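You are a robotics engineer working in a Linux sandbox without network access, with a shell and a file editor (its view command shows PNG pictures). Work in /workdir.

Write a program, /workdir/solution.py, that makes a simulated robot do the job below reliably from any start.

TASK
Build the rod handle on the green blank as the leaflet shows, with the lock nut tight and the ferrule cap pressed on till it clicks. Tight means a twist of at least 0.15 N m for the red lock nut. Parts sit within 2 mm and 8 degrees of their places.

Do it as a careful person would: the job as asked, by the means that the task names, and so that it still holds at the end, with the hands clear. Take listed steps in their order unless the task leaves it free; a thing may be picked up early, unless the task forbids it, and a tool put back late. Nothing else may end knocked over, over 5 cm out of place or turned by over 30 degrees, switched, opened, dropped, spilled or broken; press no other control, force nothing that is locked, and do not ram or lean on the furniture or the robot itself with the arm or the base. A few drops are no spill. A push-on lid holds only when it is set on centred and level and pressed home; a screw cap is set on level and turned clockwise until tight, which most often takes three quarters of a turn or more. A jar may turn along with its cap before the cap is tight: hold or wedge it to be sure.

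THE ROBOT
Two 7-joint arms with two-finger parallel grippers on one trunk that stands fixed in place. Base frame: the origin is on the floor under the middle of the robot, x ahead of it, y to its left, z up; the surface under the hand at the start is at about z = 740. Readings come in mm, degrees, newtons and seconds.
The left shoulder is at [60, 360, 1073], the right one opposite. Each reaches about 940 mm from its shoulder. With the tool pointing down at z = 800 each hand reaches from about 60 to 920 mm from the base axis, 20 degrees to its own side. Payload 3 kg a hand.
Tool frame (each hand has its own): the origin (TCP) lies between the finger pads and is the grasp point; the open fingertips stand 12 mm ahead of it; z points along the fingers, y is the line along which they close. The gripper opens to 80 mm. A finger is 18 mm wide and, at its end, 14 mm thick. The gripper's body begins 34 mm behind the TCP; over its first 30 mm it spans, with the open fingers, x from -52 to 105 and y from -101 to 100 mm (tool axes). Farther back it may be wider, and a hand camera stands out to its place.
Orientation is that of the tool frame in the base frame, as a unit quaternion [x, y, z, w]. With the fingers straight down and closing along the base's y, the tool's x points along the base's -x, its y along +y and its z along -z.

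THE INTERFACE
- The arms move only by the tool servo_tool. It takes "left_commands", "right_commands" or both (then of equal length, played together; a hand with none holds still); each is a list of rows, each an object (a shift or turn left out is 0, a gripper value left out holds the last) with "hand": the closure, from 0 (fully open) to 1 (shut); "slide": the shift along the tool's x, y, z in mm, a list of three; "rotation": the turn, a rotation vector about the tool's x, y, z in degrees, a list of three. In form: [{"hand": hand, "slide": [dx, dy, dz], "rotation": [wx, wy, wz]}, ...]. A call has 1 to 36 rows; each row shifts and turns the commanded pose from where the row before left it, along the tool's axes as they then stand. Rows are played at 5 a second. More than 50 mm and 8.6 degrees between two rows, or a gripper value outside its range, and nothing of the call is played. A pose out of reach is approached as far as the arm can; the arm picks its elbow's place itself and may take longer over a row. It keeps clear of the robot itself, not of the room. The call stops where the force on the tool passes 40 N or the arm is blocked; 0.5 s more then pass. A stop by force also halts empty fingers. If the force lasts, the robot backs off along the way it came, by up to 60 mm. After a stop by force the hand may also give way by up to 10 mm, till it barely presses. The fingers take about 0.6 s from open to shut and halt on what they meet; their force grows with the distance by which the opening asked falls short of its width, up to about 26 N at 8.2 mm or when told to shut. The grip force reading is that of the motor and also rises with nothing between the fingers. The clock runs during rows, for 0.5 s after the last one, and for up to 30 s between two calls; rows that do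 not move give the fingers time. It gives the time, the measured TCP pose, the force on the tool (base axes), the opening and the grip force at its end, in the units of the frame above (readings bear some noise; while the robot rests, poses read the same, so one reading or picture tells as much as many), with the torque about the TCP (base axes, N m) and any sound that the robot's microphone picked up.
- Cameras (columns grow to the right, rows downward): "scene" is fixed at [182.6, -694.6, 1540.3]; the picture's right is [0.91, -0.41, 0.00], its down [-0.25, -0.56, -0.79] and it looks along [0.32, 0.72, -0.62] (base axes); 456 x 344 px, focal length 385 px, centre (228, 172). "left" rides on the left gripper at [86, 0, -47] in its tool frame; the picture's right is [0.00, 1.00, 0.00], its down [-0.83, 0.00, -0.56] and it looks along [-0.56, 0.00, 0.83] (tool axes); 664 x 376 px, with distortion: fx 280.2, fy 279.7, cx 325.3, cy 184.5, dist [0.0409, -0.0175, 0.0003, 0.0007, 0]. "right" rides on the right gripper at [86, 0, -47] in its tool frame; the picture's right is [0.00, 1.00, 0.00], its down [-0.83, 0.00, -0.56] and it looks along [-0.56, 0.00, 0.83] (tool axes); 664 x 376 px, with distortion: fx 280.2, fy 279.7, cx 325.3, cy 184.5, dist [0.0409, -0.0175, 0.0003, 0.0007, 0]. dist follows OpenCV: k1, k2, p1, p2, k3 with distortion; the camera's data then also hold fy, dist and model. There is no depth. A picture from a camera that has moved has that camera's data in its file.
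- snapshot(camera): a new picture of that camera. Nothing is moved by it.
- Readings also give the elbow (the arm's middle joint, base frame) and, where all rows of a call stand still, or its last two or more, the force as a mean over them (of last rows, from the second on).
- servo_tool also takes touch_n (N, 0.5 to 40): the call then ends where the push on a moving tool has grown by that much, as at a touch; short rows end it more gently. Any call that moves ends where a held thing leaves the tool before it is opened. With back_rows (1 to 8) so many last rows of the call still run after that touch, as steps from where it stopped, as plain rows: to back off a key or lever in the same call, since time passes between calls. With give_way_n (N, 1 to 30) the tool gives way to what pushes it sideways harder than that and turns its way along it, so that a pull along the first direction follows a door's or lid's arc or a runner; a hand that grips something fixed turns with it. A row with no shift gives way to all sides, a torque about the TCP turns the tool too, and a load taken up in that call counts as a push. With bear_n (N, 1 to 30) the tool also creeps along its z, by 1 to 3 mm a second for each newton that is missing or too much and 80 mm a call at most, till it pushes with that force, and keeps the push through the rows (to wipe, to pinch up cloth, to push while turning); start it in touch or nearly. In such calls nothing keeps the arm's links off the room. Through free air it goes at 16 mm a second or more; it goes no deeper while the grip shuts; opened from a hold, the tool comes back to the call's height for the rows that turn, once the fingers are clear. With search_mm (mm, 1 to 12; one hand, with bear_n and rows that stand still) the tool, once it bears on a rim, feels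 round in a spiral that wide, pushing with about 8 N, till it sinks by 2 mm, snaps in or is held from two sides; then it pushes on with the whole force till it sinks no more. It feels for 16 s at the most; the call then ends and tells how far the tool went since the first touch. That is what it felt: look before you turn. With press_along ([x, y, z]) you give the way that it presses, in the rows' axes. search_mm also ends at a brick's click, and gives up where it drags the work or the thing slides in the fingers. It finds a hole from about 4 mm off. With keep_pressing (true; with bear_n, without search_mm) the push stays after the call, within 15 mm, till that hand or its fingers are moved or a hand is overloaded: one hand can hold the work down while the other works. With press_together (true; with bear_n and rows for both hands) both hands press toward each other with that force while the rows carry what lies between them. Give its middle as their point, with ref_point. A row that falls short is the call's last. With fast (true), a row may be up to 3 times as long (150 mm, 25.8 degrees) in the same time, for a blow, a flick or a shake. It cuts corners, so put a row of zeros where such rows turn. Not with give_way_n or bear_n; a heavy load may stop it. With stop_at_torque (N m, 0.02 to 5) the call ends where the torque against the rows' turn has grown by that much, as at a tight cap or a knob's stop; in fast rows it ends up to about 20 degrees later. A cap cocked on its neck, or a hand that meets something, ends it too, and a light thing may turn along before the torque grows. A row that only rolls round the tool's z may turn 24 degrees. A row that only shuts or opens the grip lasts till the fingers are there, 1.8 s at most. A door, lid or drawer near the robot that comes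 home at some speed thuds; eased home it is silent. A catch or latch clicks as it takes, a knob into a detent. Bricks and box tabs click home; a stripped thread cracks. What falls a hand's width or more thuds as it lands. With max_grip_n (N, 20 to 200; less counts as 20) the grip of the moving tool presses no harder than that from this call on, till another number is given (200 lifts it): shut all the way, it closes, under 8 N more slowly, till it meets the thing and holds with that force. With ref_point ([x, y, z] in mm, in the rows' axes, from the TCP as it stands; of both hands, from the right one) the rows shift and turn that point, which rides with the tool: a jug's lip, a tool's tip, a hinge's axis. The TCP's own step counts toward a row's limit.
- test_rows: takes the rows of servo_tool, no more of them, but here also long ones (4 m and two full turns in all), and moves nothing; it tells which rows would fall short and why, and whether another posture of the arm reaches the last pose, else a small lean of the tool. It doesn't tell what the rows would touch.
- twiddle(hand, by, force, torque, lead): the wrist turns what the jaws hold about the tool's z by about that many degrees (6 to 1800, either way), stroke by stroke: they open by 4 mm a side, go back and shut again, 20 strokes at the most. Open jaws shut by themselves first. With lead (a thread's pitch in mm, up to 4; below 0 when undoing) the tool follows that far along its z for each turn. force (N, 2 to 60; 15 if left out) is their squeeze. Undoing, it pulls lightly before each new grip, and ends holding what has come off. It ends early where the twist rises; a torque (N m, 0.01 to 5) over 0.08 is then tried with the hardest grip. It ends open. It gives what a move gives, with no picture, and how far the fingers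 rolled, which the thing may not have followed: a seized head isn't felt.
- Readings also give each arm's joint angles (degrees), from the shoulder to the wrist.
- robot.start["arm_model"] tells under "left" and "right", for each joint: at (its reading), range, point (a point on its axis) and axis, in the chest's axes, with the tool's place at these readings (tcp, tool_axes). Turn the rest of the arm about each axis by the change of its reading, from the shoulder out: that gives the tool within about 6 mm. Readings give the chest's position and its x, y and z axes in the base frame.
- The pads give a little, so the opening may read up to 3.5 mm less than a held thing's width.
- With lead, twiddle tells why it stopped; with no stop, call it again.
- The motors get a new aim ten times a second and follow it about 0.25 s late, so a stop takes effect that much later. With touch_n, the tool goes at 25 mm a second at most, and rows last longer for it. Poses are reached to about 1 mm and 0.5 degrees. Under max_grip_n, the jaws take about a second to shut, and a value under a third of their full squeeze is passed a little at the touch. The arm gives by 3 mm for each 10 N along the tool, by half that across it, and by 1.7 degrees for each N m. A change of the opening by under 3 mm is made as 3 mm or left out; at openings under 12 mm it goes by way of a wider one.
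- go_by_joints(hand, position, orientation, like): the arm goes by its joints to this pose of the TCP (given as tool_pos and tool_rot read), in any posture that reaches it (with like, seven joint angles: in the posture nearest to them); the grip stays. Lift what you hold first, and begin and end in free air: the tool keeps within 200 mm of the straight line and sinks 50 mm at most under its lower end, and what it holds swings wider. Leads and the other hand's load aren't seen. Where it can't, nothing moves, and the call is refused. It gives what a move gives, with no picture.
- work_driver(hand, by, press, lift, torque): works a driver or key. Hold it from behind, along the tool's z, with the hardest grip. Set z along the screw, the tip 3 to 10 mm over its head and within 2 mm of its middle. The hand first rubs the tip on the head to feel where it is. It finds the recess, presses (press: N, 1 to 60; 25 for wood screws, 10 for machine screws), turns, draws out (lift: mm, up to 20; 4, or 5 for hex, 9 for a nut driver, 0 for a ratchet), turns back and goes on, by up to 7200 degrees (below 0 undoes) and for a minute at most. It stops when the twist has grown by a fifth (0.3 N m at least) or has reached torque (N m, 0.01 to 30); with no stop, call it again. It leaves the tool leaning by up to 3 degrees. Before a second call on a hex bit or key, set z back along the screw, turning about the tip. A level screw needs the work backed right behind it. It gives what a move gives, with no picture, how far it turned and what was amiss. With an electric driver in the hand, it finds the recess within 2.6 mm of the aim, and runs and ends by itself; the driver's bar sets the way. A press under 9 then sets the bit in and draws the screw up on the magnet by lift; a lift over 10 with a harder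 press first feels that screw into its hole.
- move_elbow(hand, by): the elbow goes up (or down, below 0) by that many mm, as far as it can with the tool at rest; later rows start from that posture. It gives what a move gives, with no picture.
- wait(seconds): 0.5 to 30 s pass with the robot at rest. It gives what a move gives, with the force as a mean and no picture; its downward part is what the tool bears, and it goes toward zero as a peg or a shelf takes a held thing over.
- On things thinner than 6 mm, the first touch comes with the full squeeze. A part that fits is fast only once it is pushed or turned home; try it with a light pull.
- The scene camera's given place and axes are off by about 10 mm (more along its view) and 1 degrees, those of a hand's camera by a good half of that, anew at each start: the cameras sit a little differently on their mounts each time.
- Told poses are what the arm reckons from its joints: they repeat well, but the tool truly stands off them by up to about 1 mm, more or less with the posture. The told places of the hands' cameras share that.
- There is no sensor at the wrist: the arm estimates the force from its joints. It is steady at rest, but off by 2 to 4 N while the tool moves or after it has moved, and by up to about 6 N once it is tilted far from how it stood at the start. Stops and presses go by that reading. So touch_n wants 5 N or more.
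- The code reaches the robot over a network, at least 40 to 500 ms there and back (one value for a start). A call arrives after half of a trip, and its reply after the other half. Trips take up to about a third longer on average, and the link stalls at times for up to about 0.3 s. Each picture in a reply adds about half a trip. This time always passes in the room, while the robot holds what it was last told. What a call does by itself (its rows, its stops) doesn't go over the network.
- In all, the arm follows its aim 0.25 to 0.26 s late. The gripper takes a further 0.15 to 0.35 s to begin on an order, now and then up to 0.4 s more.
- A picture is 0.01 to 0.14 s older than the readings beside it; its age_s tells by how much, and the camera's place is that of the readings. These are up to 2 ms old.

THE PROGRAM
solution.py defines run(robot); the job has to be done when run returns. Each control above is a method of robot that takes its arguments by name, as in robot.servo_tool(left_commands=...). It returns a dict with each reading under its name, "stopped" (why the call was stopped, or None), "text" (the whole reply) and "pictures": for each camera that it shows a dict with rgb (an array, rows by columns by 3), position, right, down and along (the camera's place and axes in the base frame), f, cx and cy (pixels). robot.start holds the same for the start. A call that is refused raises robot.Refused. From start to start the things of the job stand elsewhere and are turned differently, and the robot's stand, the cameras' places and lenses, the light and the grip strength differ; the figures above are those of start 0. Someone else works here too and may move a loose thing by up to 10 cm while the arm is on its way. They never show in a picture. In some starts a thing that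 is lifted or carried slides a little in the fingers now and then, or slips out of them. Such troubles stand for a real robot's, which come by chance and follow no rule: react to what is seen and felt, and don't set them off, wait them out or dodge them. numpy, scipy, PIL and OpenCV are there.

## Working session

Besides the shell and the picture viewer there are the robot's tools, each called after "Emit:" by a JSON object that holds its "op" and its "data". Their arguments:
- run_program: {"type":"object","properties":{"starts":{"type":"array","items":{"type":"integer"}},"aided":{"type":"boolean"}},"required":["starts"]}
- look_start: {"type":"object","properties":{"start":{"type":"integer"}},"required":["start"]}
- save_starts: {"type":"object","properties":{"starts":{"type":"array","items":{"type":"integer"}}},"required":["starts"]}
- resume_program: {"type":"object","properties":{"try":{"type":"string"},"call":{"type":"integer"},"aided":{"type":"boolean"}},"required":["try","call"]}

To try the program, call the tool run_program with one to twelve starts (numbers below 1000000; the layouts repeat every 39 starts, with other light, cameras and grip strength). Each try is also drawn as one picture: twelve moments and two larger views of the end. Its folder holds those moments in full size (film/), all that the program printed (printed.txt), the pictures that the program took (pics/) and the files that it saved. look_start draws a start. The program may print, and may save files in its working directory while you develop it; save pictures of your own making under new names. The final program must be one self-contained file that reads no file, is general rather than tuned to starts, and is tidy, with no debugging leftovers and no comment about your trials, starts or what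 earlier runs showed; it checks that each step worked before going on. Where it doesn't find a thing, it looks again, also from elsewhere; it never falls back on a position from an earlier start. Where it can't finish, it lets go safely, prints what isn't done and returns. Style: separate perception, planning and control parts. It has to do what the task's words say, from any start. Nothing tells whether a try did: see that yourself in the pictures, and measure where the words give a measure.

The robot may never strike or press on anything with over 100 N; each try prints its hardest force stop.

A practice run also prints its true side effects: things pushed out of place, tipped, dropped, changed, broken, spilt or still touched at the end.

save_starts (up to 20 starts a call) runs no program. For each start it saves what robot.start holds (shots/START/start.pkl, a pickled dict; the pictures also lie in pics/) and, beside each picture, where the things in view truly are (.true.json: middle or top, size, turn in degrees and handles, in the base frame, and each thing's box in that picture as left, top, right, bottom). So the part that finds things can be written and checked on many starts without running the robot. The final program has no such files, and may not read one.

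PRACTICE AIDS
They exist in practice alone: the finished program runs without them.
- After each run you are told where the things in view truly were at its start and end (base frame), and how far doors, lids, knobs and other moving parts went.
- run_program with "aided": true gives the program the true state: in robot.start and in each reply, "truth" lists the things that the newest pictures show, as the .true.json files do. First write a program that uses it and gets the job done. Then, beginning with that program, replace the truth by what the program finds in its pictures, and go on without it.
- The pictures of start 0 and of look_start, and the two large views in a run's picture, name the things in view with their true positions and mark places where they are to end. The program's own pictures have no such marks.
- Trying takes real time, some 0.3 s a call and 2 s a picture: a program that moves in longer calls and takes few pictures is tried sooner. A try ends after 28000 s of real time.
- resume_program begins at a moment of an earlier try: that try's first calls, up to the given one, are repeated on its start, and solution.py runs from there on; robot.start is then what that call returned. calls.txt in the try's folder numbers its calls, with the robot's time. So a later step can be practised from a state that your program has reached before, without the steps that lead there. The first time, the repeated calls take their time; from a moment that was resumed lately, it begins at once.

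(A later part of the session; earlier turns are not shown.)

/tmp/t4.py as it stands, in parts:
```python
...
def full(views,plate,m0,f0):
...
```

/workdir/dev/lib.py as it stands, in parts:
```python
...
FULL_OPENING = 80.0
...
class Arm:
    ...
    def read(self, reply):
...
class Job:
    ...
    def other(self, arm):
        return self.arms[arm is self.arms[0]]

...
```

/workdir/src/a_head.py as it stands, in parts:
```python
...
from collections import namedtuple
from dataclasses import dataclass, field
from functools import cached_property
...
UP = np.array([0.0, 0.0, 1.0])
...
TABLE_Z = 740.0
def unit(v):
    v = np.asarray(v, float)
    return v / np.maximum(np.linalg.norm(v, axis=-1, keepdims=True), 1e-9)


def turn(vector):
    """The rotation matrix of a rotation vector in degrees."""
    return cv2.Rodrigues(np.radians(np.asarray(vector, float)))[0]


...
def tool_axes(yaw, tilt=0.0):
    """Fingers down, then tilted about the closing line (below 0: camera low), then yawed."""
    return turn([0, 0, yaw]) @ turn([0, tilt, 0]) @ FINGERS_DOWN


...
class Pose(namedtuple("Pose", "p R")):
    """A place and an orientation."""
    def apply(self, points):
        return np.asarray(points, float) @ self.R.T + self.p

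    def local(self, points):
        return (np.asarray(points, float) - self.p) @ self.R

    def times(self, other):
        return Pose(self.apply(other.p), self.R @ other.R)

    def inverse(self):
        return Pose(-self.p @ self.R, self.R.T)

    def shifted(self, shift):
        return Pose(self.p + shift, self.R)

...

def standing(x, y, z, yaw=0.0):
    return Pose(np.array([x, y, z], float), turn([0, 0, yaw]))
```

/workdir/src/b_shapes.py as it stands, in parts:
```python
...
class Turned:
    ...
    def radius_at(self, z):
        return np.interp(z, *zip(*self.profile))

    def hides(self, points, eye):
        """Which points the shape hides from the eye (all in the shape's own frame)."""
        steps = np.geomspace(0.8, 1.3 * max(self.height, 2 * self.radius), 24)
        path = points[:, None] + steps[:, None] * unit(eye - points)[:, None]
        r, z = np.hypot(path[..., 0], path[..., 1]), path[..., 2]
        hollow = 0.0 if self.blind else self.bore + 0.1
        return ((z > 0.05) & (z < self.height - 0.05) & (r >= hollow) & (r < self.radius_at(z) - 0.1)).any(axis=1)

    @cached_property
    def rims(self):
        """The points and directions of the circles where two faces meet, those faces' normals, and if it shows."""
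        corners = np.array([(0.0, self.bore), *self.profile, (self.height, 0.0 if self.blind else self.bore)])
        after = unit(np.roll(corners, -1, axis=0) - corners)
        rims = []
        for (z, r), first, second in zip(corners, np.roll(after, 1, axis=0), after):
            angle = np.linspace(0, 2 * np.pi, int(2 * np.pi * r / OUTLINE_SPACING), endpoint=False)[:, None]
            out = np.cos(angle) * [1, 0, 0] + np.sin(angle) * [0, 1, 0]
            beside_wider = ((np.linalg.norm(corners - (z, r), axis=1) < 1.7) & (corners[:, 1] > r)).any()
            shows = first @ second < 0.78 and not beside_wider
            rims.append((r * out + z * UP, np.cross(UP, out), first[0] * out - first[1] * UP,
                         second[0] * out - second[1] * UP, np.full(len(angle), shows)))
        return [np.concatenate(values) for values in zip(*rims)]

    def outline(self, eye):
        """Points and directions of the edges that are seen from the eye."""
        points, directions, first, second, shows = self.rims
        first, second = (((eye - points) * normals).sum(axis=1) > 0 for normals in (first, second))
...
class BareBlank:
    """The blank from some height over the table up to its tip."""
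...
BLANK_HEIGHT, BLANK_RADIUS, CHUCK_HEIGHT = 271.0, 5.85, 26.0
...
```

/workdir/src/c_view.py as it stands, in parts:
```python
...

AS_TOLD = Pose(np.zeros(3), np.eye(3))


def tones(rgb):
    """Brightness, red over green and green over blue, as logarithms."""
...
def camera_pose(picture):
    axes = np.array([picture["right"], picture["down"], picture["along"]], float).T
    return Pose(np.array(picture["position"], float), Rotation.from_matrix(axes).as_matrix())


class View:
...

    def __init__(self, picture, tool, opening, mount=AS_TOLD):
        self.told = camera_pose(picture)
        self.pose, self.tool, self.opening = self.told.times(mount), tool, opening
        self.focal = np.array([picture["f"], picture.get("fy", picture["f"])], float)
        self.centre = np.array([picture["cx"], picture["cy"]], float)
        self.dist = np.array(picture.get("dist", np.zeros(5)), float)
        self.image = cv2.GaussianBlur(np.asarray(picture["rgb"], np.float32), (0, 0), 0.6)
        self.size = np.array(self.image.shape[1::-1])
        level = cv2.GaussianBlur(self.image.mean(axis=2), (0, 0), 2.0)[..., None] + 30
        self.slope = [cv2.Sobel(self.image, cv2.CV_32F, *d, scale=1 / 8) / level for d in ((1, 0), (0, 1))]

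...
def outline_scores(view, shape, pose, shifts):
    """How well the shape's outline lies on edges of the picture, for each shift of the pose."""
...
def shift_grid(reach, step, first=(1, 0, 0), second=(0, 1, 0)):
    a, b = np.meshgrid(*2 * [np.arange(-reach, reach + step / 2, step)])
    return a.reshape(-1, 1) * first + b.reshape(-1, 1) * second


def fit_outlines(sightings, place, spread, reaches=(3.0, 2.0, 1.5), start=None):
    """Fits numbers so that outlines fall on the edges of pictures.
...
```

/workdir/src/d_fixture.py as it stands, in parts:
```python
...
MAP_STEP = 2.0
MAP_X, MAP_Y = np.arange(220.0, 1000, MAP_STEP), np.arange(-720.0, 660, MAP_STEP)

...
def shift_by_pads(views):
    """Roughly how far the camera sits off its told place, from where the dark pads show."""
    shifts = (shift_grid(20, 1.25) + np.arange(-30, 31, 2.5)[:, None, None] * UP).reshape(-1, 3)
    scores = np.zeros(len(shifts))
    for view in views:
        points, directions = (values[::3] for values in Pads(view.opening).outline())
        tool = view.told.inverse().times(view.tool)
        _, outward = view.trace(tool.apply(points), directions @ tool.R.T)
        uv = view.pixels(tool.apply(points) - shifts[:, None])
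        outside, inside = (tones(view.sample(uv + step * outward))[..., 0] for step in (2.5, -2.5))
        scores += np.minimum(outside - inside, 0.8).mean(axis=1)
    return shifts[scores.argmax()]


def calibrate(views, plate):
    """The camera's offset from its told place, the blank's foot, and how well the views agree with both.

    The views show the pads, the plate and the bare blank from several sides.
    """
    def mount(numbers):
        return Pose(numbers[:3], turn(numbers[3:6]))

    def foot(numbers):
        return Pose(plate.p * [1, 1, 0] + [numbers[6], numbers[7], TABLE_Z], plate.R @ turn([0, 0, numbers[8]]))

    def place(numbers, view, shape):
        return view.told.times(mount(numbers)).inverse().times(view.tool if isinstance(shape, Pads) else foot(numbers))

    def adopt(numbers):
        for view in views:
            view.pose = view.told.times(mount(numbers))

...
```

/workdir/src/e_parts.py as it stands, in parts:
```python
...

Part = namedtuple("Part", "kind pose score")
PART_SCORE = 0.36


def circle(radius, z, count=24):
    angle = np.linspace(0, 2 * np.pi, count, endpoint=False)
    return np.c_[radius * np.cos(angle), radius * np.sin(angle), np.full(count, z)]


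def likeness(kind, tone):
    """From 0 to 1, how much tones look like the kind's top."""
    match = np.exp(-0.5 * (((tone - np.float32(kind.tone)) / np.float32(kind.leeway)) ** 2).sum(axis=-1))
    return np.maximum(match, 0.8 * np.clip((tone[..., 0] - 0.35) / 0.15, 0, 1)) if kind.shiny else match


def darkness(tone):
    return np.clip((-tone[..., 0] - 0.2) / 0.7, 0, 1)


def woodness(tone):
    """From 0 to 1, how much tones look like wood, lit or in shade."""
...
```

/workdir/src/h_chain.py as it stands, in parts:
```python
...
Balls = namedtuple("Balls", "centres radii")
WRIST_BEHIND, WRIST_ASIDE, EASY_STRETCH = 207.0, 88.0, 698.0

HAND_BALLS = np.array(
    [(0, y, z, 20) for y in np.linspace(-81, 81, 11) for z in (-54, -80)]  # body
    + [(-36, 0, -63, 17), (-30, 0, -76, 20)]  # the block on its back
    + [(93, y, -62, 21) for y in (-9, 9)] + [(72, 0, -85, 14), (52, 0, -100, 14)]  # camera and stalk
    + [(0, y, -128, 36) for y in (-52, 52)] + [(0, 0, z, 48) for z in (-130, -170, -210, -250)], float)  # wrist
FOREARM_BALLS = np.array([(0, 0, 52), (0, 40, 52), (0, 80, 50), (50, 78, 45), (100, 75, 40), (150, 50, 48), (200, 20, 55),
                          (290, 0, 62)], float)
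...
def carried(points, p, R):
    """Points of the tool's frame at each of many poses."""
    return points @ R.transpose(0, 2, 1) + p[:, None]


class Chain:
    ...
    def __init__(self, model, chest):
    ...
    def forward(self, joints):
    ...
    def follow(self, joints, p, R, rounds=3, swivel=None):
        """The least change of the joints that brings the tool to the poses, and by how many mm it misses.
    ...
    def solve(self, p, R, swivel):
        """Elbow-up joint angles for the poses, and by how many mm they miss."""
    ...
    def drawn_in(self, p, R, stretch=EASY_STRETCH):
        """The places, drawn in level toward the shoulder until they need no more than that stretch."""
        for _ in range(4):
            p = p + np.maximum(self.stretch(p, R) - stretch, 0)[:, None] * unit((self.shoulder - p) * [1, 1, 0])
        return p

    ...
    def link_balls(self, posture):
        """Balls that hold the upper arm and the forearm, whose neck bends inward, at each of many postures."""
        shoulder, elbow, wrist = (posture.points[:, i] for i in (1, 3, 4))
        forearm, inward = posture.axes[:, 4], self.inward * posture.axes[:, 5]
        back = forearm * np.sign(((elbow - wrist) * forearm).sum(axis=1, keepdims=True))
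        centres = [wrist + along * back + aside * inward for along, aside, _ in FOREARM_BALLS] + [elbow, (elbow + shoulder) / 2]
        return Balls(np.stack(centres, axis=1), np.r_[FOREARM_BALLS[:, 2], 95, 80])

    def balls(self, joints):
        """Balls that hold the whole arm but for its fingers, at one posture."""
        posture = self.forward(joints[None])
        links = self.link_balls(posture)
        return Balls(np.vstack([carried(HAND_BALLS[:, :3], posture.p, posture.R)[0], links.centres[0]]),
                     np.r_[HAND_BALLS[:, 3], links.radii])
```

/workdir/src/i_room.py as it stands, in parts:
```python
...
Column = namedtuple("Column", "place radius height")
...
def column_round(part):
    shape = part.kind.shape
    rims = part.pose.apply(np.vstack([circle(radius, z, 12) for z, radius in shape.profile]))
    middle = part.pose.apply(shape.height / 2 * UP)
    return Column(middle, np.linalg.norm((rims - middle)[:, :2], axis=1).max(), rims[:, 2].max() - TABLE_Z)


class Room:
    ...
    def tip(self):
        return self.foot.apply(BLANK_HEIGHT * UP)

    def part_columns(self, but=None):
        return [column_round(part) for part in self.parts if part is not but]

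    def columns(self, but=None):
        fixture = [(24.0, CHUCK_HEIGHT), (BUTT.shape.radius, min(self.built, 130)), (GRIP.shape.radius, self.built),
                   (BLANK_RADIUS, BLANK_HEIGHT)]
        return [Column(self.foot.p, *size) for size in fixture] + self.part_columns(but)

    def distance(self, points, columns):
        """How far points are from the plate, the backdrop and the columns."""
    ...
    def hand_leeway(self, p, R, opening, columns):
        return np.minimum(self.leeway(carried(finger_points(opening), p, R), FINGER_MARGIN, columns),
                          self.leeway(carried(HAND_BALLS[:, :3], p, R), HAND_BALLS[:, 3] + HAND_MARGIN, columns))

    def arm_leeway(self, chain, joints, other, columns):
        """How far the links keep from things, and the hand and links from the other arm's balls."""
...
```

```bash
cd /workdir; python3 - <<'E'
import re
def sub(path,old,new,count=1):
    t=open(path).read(); assert old in t,(path,old); open(path,'w').write(t.replace(old,new,count))
c='src/c_view.py'
sub(c,'''AS_TOLD = Pose(np.zeros(3), np.eye(3))


''','''
''')
sub(c,'''    def __init__(self, picture, tool, opening, mount=AS_TOLD):
        self.told = camera_pose(picture)
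        self.pose, self.tool, self.opening = self.told.times(mount), tool, opening
''','''    def __init__(self, picture, tool, opening, mount):
        self.tool, self.opening = tool, opening
        self.set_mount(mount)
''')
sub(c,'''    @cached_property
    def tones(self):''','''    def set_mount(self, mount):
        """Takes the camera to sit at this pose in the tool's frame."""
        self.mount, self.pose = mount, self.tool.times(mount)
        vars(self).pop("uncovered", None)

    @cached_property
    def tones(self):''')
d='src/d_fixture.py'
sub(d,"tool = view.told.inverse().times(view.tool)","tool = view.mount.inverse()")
sub(d,'''    """The camera's offset from its told place, the blank's foot, and how well the views agree with both.

    The views show the pads, the plate and the bare blank from several sides.
    """
    def mount(numbers):
        return Pose(numbers[:3], turn(numbers[3:6]))
''','''    """The camera's true pose in the tool's frame, the blank's foot, and how well the views agree with both.

    The views show the pads, the plate and the bare blank from several sides.
    """
    told = views[0].mount

    def mount(numbers):
        return told.times(Pose(numbers[:3], turn(numbers[3:6])))
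''')
sub(d,'''        return view.told.times(mount(numbers)).inverse().times(view.tool if isinstance(shape, Pads) else foot(numbers))
''','''        return view.tool.times(mount(numbers)).inverse().times(view.tool if isinstance(shape, Pads) else foot(numbers))
''')
sub(d,"view.pose = view.told.times(mount(numbers))","view.set_mount(mount(numbers))")
sub(d,"np.arange(-720.0, 660, MAP_STEP)","np.arange(-960.0, 900, MAP_STEP)")
b='src/b_shapes.py'
sub(b,'''    def hides(self, points, eye):''','''    @cached_property
    def hull(self):
        """Points on the circles where the profile bends."""
        return np.vstack([circle(radius, z, 16) for z, radius in self.profile])

    @cached_property
    def reversible(self):
        """Whether it is the same either way up."""
        return not self.blind and all(abs(self.radius_at(self.height - z) - r) < 0.1 for z, r in self.profile)

    def hides(self, points, eye):''')
sub('src/a_head.py','''def standing(''','''def circle(radius, z, count=24):
    angle = np.linspace(0, 2 * np.pi, count, endpoint=False)
    return np.c_[radius * np.cos(angle), radius * np.sin(angle), np.full(count, z)]


def standing(''')
sub('src/e_parts.py','''def circle(radius, z, count=24):
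    angle = np.linspace(0, 2 * np.pi, count, endpoint=False)
    return np.c_[radius * np.cos(angle), radius * np.sin(angle), np.full(count, z)]


''','')
sub('src/i_room.py','''    shape = part.kind.shape
    rims = part.pose.apply(np.vstack([circle(radius, z, 12) for z, radius in shape.profile]))
    middle = part.pose.apply(shape.height / 2 * UP)
    return Column(middle, np.linalg.norm((rims - middle)[:, :2], axis=1).max(), rims[:, 2].max() - TABLE_Z)
''','''    hull = part.pose.apply(part.kind.shape.hull)
    return Column(part.middle, np.linalg.norm((hull - part.middle)[:, :2], axis=1).max(), hull[:, 2].max() - TABLE_Z)
''')
sub('src/e_parts.py','''Part = namedtuple("Part", "kind pose score")
PART_SCORE = 0.36
''','''PART_SCORE = 0.36
UPRIGHT, LYING, UPSIDE_DOWN = 0, 90, 180


@dataclass(eq=False)
class Part:
    """A loose part: the pose of its foot, with z along its axis, and how well the pictures bear it out."""
    kind: Kind
    pose: Pose
    score: float = 0.0

    @property
    def middle(self):
        return self.pose.apply(self.kind.shape.height / 2 * UP)

    @property
    def attitude(self):
        return (UPSIDE_DOWN, LYING, UPRIGHT)[round(1 + self.pose.R[2, 2])]
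''')
sub('src/h_chain.py','''for z in (-130, -170, -210, -250)], float)  # wrist''','''for z in (-130, -170, -210, -250)], float)  # wrist''')
sub('src/h_chain.py','''        centres = [wrist + along * back + aside * inward for along, aside, _ in FOREARM_BALLS] + [elbow, (elbow + shoulder) / 2]
        return Balls(np.stack(centres, axis=1), np.r_[FOREARM_BALLS[:, 2], 95, 80])
''','''        centres = [wrist + along * back + aside * inward for along, aside, _ in FOREARM_BALLS]
        centres += [(wrist + posture.p - WRIST_BEHIND * posture.R[:, :, 2]) / 2, elbow, (elbow + shoulder) / 2]
        return Balls(np.stack(centres, axis=1), np.r_[FOREARM_BALLS[:, 2], 46, 95, 80])
''')
E
cat > src/f_held.py <<'E'
# ======================================================================================
# Perception: a part in the fingers, and the handle on the blank
# ======================================================================================


def measure_sag(view, kind, pose):
    """How far a held part hangs below the pose that it should have, or 0 where the picture doesn't tell."""
    sags = np.arange(-2.0, 10.1, 0.5)
    scores = outline_scores(view, kind.shape, pose, -sags[:, None] * UP)
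    return sags[scores.argmax()] if scores.max() > max(0.2, 1.2 * scores[sags == 0]) else 0.0


def measure_tip(view, foot, bare_from):
    """The blank's tip as this view places it."""
    def place(numbers):
        return foot.shifted([numbers[0], numbers[1], 0])

    numbers, _ = fit_outlines([(view, BareBlank(bare_from))], lambda n, *_: view.pose.inverse().times(place(n)), [0.7, 0.7])
    return place(numbers).apply(BLANK_HEIGHT * UP)
E
cat > src/j_routes.py <<'E'
# ======================================================================================
# Planning: ways down to the work
# ======================================================================================

SWIVELS, WIDE_SWIVELS = (0.0, -35.0, 35.0), (0.0, -35.0, 35.0, -70.0, 70.0, -105.0, 105.0)
LEAST_SLACK = 4.0
TRAVEL_CLEARANCE = 66.0  # a move by joints may sink by 50 mm


@dataclass
class Way:
    """The tool's poses at a piece of work, from the first to the deepest, and how little they are liked."""
    poses: list
    cost: float = 0.0


@dataclass
class Route:
    """An arm's way from high in free air down to a piece of work."""
    arm: "Arm"
    joints: np.ndarray  # at the first pose of the descent
    descent: list
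    work: list
    work_joints: np.ndarray  # at the last pose of the work
    opening: float
    leeway: float
    cost: float


def shortage(value, plenty):
    return np.clip(1 - value / plenty, 0, 1) ** 2


def poses_between(first, second, step=35.0, angle=15.0):
    """Steps from many poses to as many others, the latter included."""
    turns = Rotation.from_matrix(first.R.transpose(0, 2, 1) @ second.R).as_rotvec()
    count = max(np.linalg.norm(second.p - first.p, axis=1).max() / step, np.degrees(np.linalg.norm(turns, axis=1).max()) / angle)
    return [Pose(first.p + share * (second.p - first.p), first.R @ Rotation.from_rotvec(share * turns).as_matrix())
            for share in np.linspace(0, 1, int(count) + 2)[1:]]


def plan_routes(arm, room, columns, ways, opening, hang=0.0, swivels=SWIVELS, neighbour=None):
    """The arm's routes to those of the ways that it can go, cheapest first.

    hang: how far a held part reaches below the TCP; neighbour: the other arm's balls, if it isn't parked.
    """
    if not ways:
        return []
    chain = arm.chain
    work = [Pose(*map(np.array, zip(*poses))) for poses in zip(*(way.poses for way in ways))]
    p, R = work[0]
    lowest = np.minimum((carried(HAND_BALLS[:, :3], p, R)[..., 2] - HAND_BALLS[:, 3]).min(axis=1), p[:, 2] - max(hang, 15))
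    rise = np.maximum(room.tip[2] + TRAVEL_CLEARANCE - lowest, 0)[:, None] * UP
    stretch = np.maximum(chain.stretch(*work[-1]), EASY_STRETCH)
    descent = [Pose(chain.drawn_in(p + rise, R), R), Pose(chain.drawn_in(p + 0.7 * rise, R, stretch), R)]
    outward = work[::-1] + descent[::-1]
    path = outward[:1] + [pose for pair in zip(outward, outward[1:]) for pose in poses_between(*pair)]

    index, hand_gap = np.nonzero(stretch < FULL_STRETCH)[0], np.full(len(ways), np.inf)
    for p, R in path:
        if len(index):
            hand_gap[index] = np.minimum(hand_gap[index], room.hand_leeway(p[index], R[index], opening, columns))
            index = index[hand_gap[index] >= 0]
    if not len(index):
        return []
    swivel, index = np.tile(swivels, len(index)), np.repeat(index, len(swivels))
    deepest = joints = chain.solve(path[0].p[index], path[0].R[index], swivel)[0]
    slack = arm_gap = np.full(len(index), np.inf)
    for p, R in path:
        before = joints
        joints, miss = chain.follow(joints, p[index], R[index])
        slack = np.minimum(slack, chain.slack(joints))
        arm_gap = np.minimum(arm_gap, room.arm_leeway(chain, joints, neighbour or arm.neighbour, columns))
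        good = (miss < 1) & (slack >= LEAST_SLACK) & (arm_gap >= 0) & (np.abs(joints - before).max(axis=1) < 35)
        index, swivel, deepest, joints, slack, arm_gap = (v[good] for v in (index, swivel, deepest, joints, slack, arm_gap))
        if not len(index):
            return []
    costs = (np.array([ways[i].cost for i in index]) + 6 * shortage(hand_gap[index], 15) + 5 * shortage(arm_gap, 30)
             + 3 * shortage(slack, 25) + np.abs(swivel) / 70 + np.abs(joints - arm.joints).max(axis=1) / 150)
    return [Route(arm, joints[k], [Pose(pose.p[index[k]], pose.R[index[k]]) for pose in descent], ways[index[k]].poses,
                  deepest[k], opening, min(hand_gap[index[k]], arm_gap[k]), costs[k]) for k in np.argsort(costs)]


def swing_is_clear(arm, room, start, end, neighbour=None):
    """Whether the arm touches nothing as it goes by its joints from one posture to another."""
    joints, columns = np.linspace(start, end, 25), room.columns()
    _, _, p, R = arm.chain.forward(joints)
    return min(room.hand_leeway(p, R, FULL_OPENING, columns).min(),
               room.arm_leeway(arm.chain, joints, neighbour or arm.neighbour, columns).min() + 4) >= 0
E
sed -i 's/^WRIST_BEHIND, WRIST_ASIDE, EASY_STRETCH = 207.0, 88.0, 698.0/WRIST_BEHIND, WRIST_ASIDE, EASY_STRETCH, FULL_STRETCH = 207.0, 88.0, 698.0, 722.0\nFULL_OPENING = 80.0/' src/h_chain.py
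cat > src/k_plans.py <<'E'
# ======================================================================================
# Planning: taking a part and bringing it to the blank or to a better place
# ======================================================================================

YAWS, FINE_YAWS = np.arange(0.0, 360.0, 15.0), np.arange(0.0, 360.0, 5.0)
TILTS = range(-40, 57, 4)
Search = namedtuple("Search", "yaws tilts swivels spare cost")
SEARCHES = (Search(YAWS, range(-24, 25, 8), SWIVELS, 14.0, 0.0),
            Search(FINE_YAWS, TILTS, WIDE_SWIVELS, 14.0, 0.0),
            Search(FINE_YAWS, TILTS, WIDE_SWIVELS, 7.0, 2.0))
EASY_COST = 6.0
LOOK_HEIGHT, TIP_GAP, THREAD_DEPTH, CAP_DEPTH = 60.0, 24.0, 25.0, 11.0
Transfer = namedtuple("Transfer", "part routes attitude")
Transfer.__doc__ = "A part, the routes to it, and how it is to be set down again (None: it goes on the blank)."


def finger_reach(tilt):
    """How far the fingertips reach below the TCP, with the gap that they keep from the table."""
    return 12 * np.cos(np.radians(tilt)) + 9 * np.sin(np.radians(abs(tilt))) + 2.4


def grip_width(part):
    """How wide a part is between the pads."""
    shape, hold = part.kind.shape, part.kind.hold
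    if part.attitude == UPSIDE_DOWN:
        return 2 * shape.radius
    return 2 * float(shape.radius_at(np.linspace(hold - 12, hold + 9, 22)).max())


def plan_grips(arm, room, part, search):
    """Routes that end with the open fingers on both sides of a part, across its axis, cheapest first."""
    kind, (x, y, _) = part.kind, part.pose.R[:, 2]
    along = {UPRIGHT: kind.hold, LYING: min(kind.hold, kind.shape.height - 4), UPSIDE_DOWN: kind.shape.height - kind.hold}
    point = part.pose.apply(along[part.attitude] * UP)
    ground = part.pose.apply(kind.shape.hull)[:, 2].min()
    yaws = np.degrees(np.arctan2(y, x)) + np.array([0, 180]) if part.attitude == LYING else search.yaws
    ways = []
    for tilt in search.tilts:
        place = np.array([*point[:2], max(point[2], ground + finger_reach(tilt))])
        cost = search.cost + abs(tilt) / 8 * (1.5 if kind.shape.height < 10 else 0.8)
        ways += [Way([Pose(place + LOOK_HEIGHT * UP, R), Pose(place, R)], cost) for R in (tool_axes(yaw, tilt) for yaw in yaws)]
    return plan_routes(arm, room, room.columns(part), ways, grip_width(part) + search.spare, point[2] - ground, search.swivels)


def thread_depth(room, kind, held):
    """How far below the blank's tip the foot of a held part is taken before it is let go."""
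    if kind.shape.blind:
        return CAP_DEPTH - 2
    return min(held.local(np.zeros(3))[2] + THREAD_DEPTH, BLANK_HEIGHT - room.built - 2)


def plan_threading(arm, room, kind, held):
    """Routes that bring a held part upright over the blank's tip and down on to it, cheapest first."""
    overs = [standing(*room.tip + TIP_GAP * UP, yaw).times(held.inverse()) for yaw in YAWS]
    ways = [Way([over, over.shifted(-(TIP_GAP + thread_depth(room, kind, held)) * UP)]) for over in overs]
    return plan_routes(arm, room, room.columns(), ways, 2 * kind.shape.radius + 12, held.local(np.zeros(3))[2])


def free_spots(room, count=4):
    """Places with room all round and in easy reach of both arms, well apart from each other."""
    places = shift_grid(380, 20.0)
    places = places[np.abs(places[:, 0]) <= 100] + (460, 0, TABLE_Z)
    gaps = np.minimum(room.distance(places, room.columns()), 110) - np.abs(places[:, 1]) / 8
    spots = []
    for place in places[np.argsort(-gaps)]:
        if len(spots) < count and all(np.linalg.norm(place - spot) > 90 for spot in spots):
            spots.append(place)
    return spots


def plan_setting_down(arm, room, kind, held, attitude):
    """Routes that set a held part on a free spot of the table, upright or lying, cheapest first."""
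    shape, spots, ways = kind.shape, free_spots(room), []
    leeway = 0.4 * np.degrees(np.arctan2(shape.profile[0][1], shape.height / 2)) if attitude == UPRIGHT else 8.0
    for tilt in TILTS:
        part = Pose(np.zeros(3), tool_axes(0, tilt)).times(held)
        lean = np.degrees(np.arccos(np.clip(abs(part.R[2, 2]) if shape.reversible else part.R[2, 2], -1, 1)))
        if abs(lean - attitude) <= leeway:
            height = max(-part.apply(shape.hull)[:, 2].min(), finger_reach(tilt))
            for rank, spot in enumerate(spots):
                ends = [Pose(spot + height * UP, tool_axes(yaw, tilt)) for yaw in YAWS]
                ways += [Way([end.shifted(LOOK_HEIGHT * UP), end], abs(lean - attitude) / 3 + rank / 2) for end in ends]
    hang = np.linalg.norm(held.apply(shape.hull), axis=1).max()
    return plan_routes(arm, room, room.columns(), ways, 2 * shape.radius + 12, hang)


def plan_onward(arm, room, kind, held, attitude):
    if attitude is None:
        return plan_threading(arm, room, kind, held)
    return plan_setting_down(arm, room, kind, held, attitude)


def easiest_transfer(arms, room, parts, attitude):
    """The transfer of whichever of the parts is easiest to take and bring on, or None."""
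    choices, onward_costs = [], {}
    for search in SEARCHES:
        grips = [(route, part) for arm in arms for part in parts for route in plan_grips(arm, room, part, search)]
        best = min((cost for cost, _, _ in choices), default=np.inf)
        for route, part in sorted(grips, key=lambda grip: grip[0].cost):
            if route.cost < best:
                held = route.work[-1].inverse().times(part.pose)
                key = (route.arm, *np.round(held.R[:, 2], 2))
                if key not in onward_costs:
                    onward = plan_onward(route.arm, room.without(part), part.kind, held, attitude)
                    onward_costs[key] = onward[0].cost if onward else np.inf
                choices.append((route.cost + onward_costs[key], route, part))
                best = min(best, choices[-1][0] + 2)
        if best < EASY_COST + 2:
            break
    choices = sorted((choice for choice in choices if choice[0] < np.inf), key=lambda choice: choice[0])
    if not choices:
        return None
    part = choices[0][2]
    return Transfer(part, [route for _, route, other in choices if other is part], attitude)


def plan_transfer(arms, room, kind):
    """What to move next so that a part of that kind gets on the blank, or None.

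    Best is the part itself, straight to the blank; else it is stood up in a better place, or laid on its
    side as a step toward that; else a part that is in the way is moved aside.
    """
    wanted = [part for part in room.parts if part.kind is kind]
    upright = [part for part in wanted if part.attitude == UPRIGHT]
    options = [(upright, None), (wanted, UPRIGHT), ([part for part in wanted if part not in upright], LYING)]
    for part in wanted:
        near = [other for other in room.parts if other is not part and np.linalg.norm(other.middle - part.middle) < 150]
        options += [([other], min(other.attitude, LYING)) for other in sorted(near, key=lambda o: np.linalg.norm(o.middle - part.middle))]
    for parts, attitude in options:
        transfer = easiest_transfer(arms, room, parts, attitude)
        if transfer:
            return transfer
    return None
E
cat > src/l_handle.py <<'E'
# ======================================================================================
# Planning: work on the handle
# ======================================================================================

HEADINGS = np.arange(-150.0, 151.0, 10.0)
STAND_OFF = 45.0


def cheapest_first(routes):
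    return sorted(routes, key=lambda route: route.cost)


def plan_inspection(arms, room):
    """Routes to where a hand's camera has the whole blank in view, from above and from one side."""
    ways = [Way([Pose(room.tip + 25 * UP + 55 * unit(R[:, 0] * [1, 1, 0]), R)], cost)
            for tilt, cost in ((-8, 0.0), (-20, 2.0)) for R in (tool_axes(yaw, tilt) for yaw in YAWS)]
    return cheapest_first(route for arm in arms for route in plan_routes(arm, room, room.columns(), ways, FULL_OPENING))


def side_poses(room, height, heading, tilt, sweep=0.0):
    """A nearly level hand that comes in on the blank at that height, and then goes clockwise round it."""
    place = room.foot.apply(height * UP)
    poses = [Pose(place, tool_axes(heading - angle, tilt)) for angle in np.unique([0.0, sweep])]
    return [poses[0].shifted(-STAND_OFF * unit(poses[0].R[:, 2] * [1, 1, 0]))] + poses


def plan_side_grips(arm, room, height):
    """Routes that end with the open fingers of a nearly level hand on both sides of the blank, cheapest first."""
    ways = [Way(side_poses(room, height, heading, tilt), cost) for heading in HEADINGS for tilt, cost in ((-80, 0.0), (-72, 1.0))]
    return plan_routes(arm, room, room.part_columns(), ways, 44.0)


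def plan_nut_holds(arms, room, seat_height, nut_height):
    """Pairs of a route for the hand that holds the reel seat and routes for the one that turns the nut."""
    turns = [Way(side_poses(room, nut_height, heading, tilt, sweep), cost + (60 - sweep) / 8)
             for heading in HEADINGS for tilt, cost in ((-80, 0.0), (-72, 0.5)) for sweep in (60.0, 40.0)]
    pairs = []
    for holder, turner in (arms, arms[::-1]):
        holds = []
        for hold in plan_side_grips(holder, room, seat_height):
            if len(holds) < 5 and all(hold.work[-1].distance(other.work[-1])[1] > 15 for other in holds):
                holds.append(hold)
        for hold in holds:
            routes = plan_routes(turner, room, room.part_columns(), turns, 42.0, neighbour=holder.chain.balls(hold.work_joints))
            pairs += [(hold, routes)] if routes else []
    return sorted(pairs, key=lambda pair: pair[0].cost + pair[1][0].cost)


def plan_pressing(arms, room, top):
    """Routes that end with the shut fingertips just over the point, cheapest first."""
    ways = [Way([Pose(top - 12 * R[:, 2] + gap * UP, R) for gap in (20, 5)], abs(tilt) / 2)
            for tilt in (0, -8, 8, -16, 16) for R in (tool_axes(yaw, tilt) for yaw in YAWS)]
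    return cheapest_first(route for arm in arms for route in plan_routes(arm, room, room.part_columns(), ways, 0.0))
E
python3 - <<'E'
def sub(path,old,new,count=1):
    t=open(path).read(); assert old in t,(path,old); open(path,'w').write(t.replace(old,new,count))
r='/workdir/src/i_room.py'
sub(r,'''    def part_columns(self, but=None):
        return [column_round(part) for part in self.parts if part is not but]

    def columns(self, but=None):
''','''    def without(self, part):
        room = copy(self)
        room.parts = [other for other in self.parts if other is not part]
        return room

    def part_columns(self):
        return [column_round(part) for part in self.parts]

    def columns(self):
''')
sub(r,"+ self.part_columns(but)","+ self.part_columns()")
sub('/workdir/src/k_plans.py','''    return plan_routes(arm, room, room.columns(part), ways, grip_width(part) + search.spare, point[2] - ground, search.swivels)''','''    return plan_routes(arm, room, room.without(part).columns(), ways, grip_width(part) + search.spare,
                       point[2] - ground, search.swivels)''')
sub('/workdir/src/a_head.py','from dataclasses import dataclass, field','from copy import copy\nfrom dataclasses import dataclass')
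E
```

```text
(no output)
```

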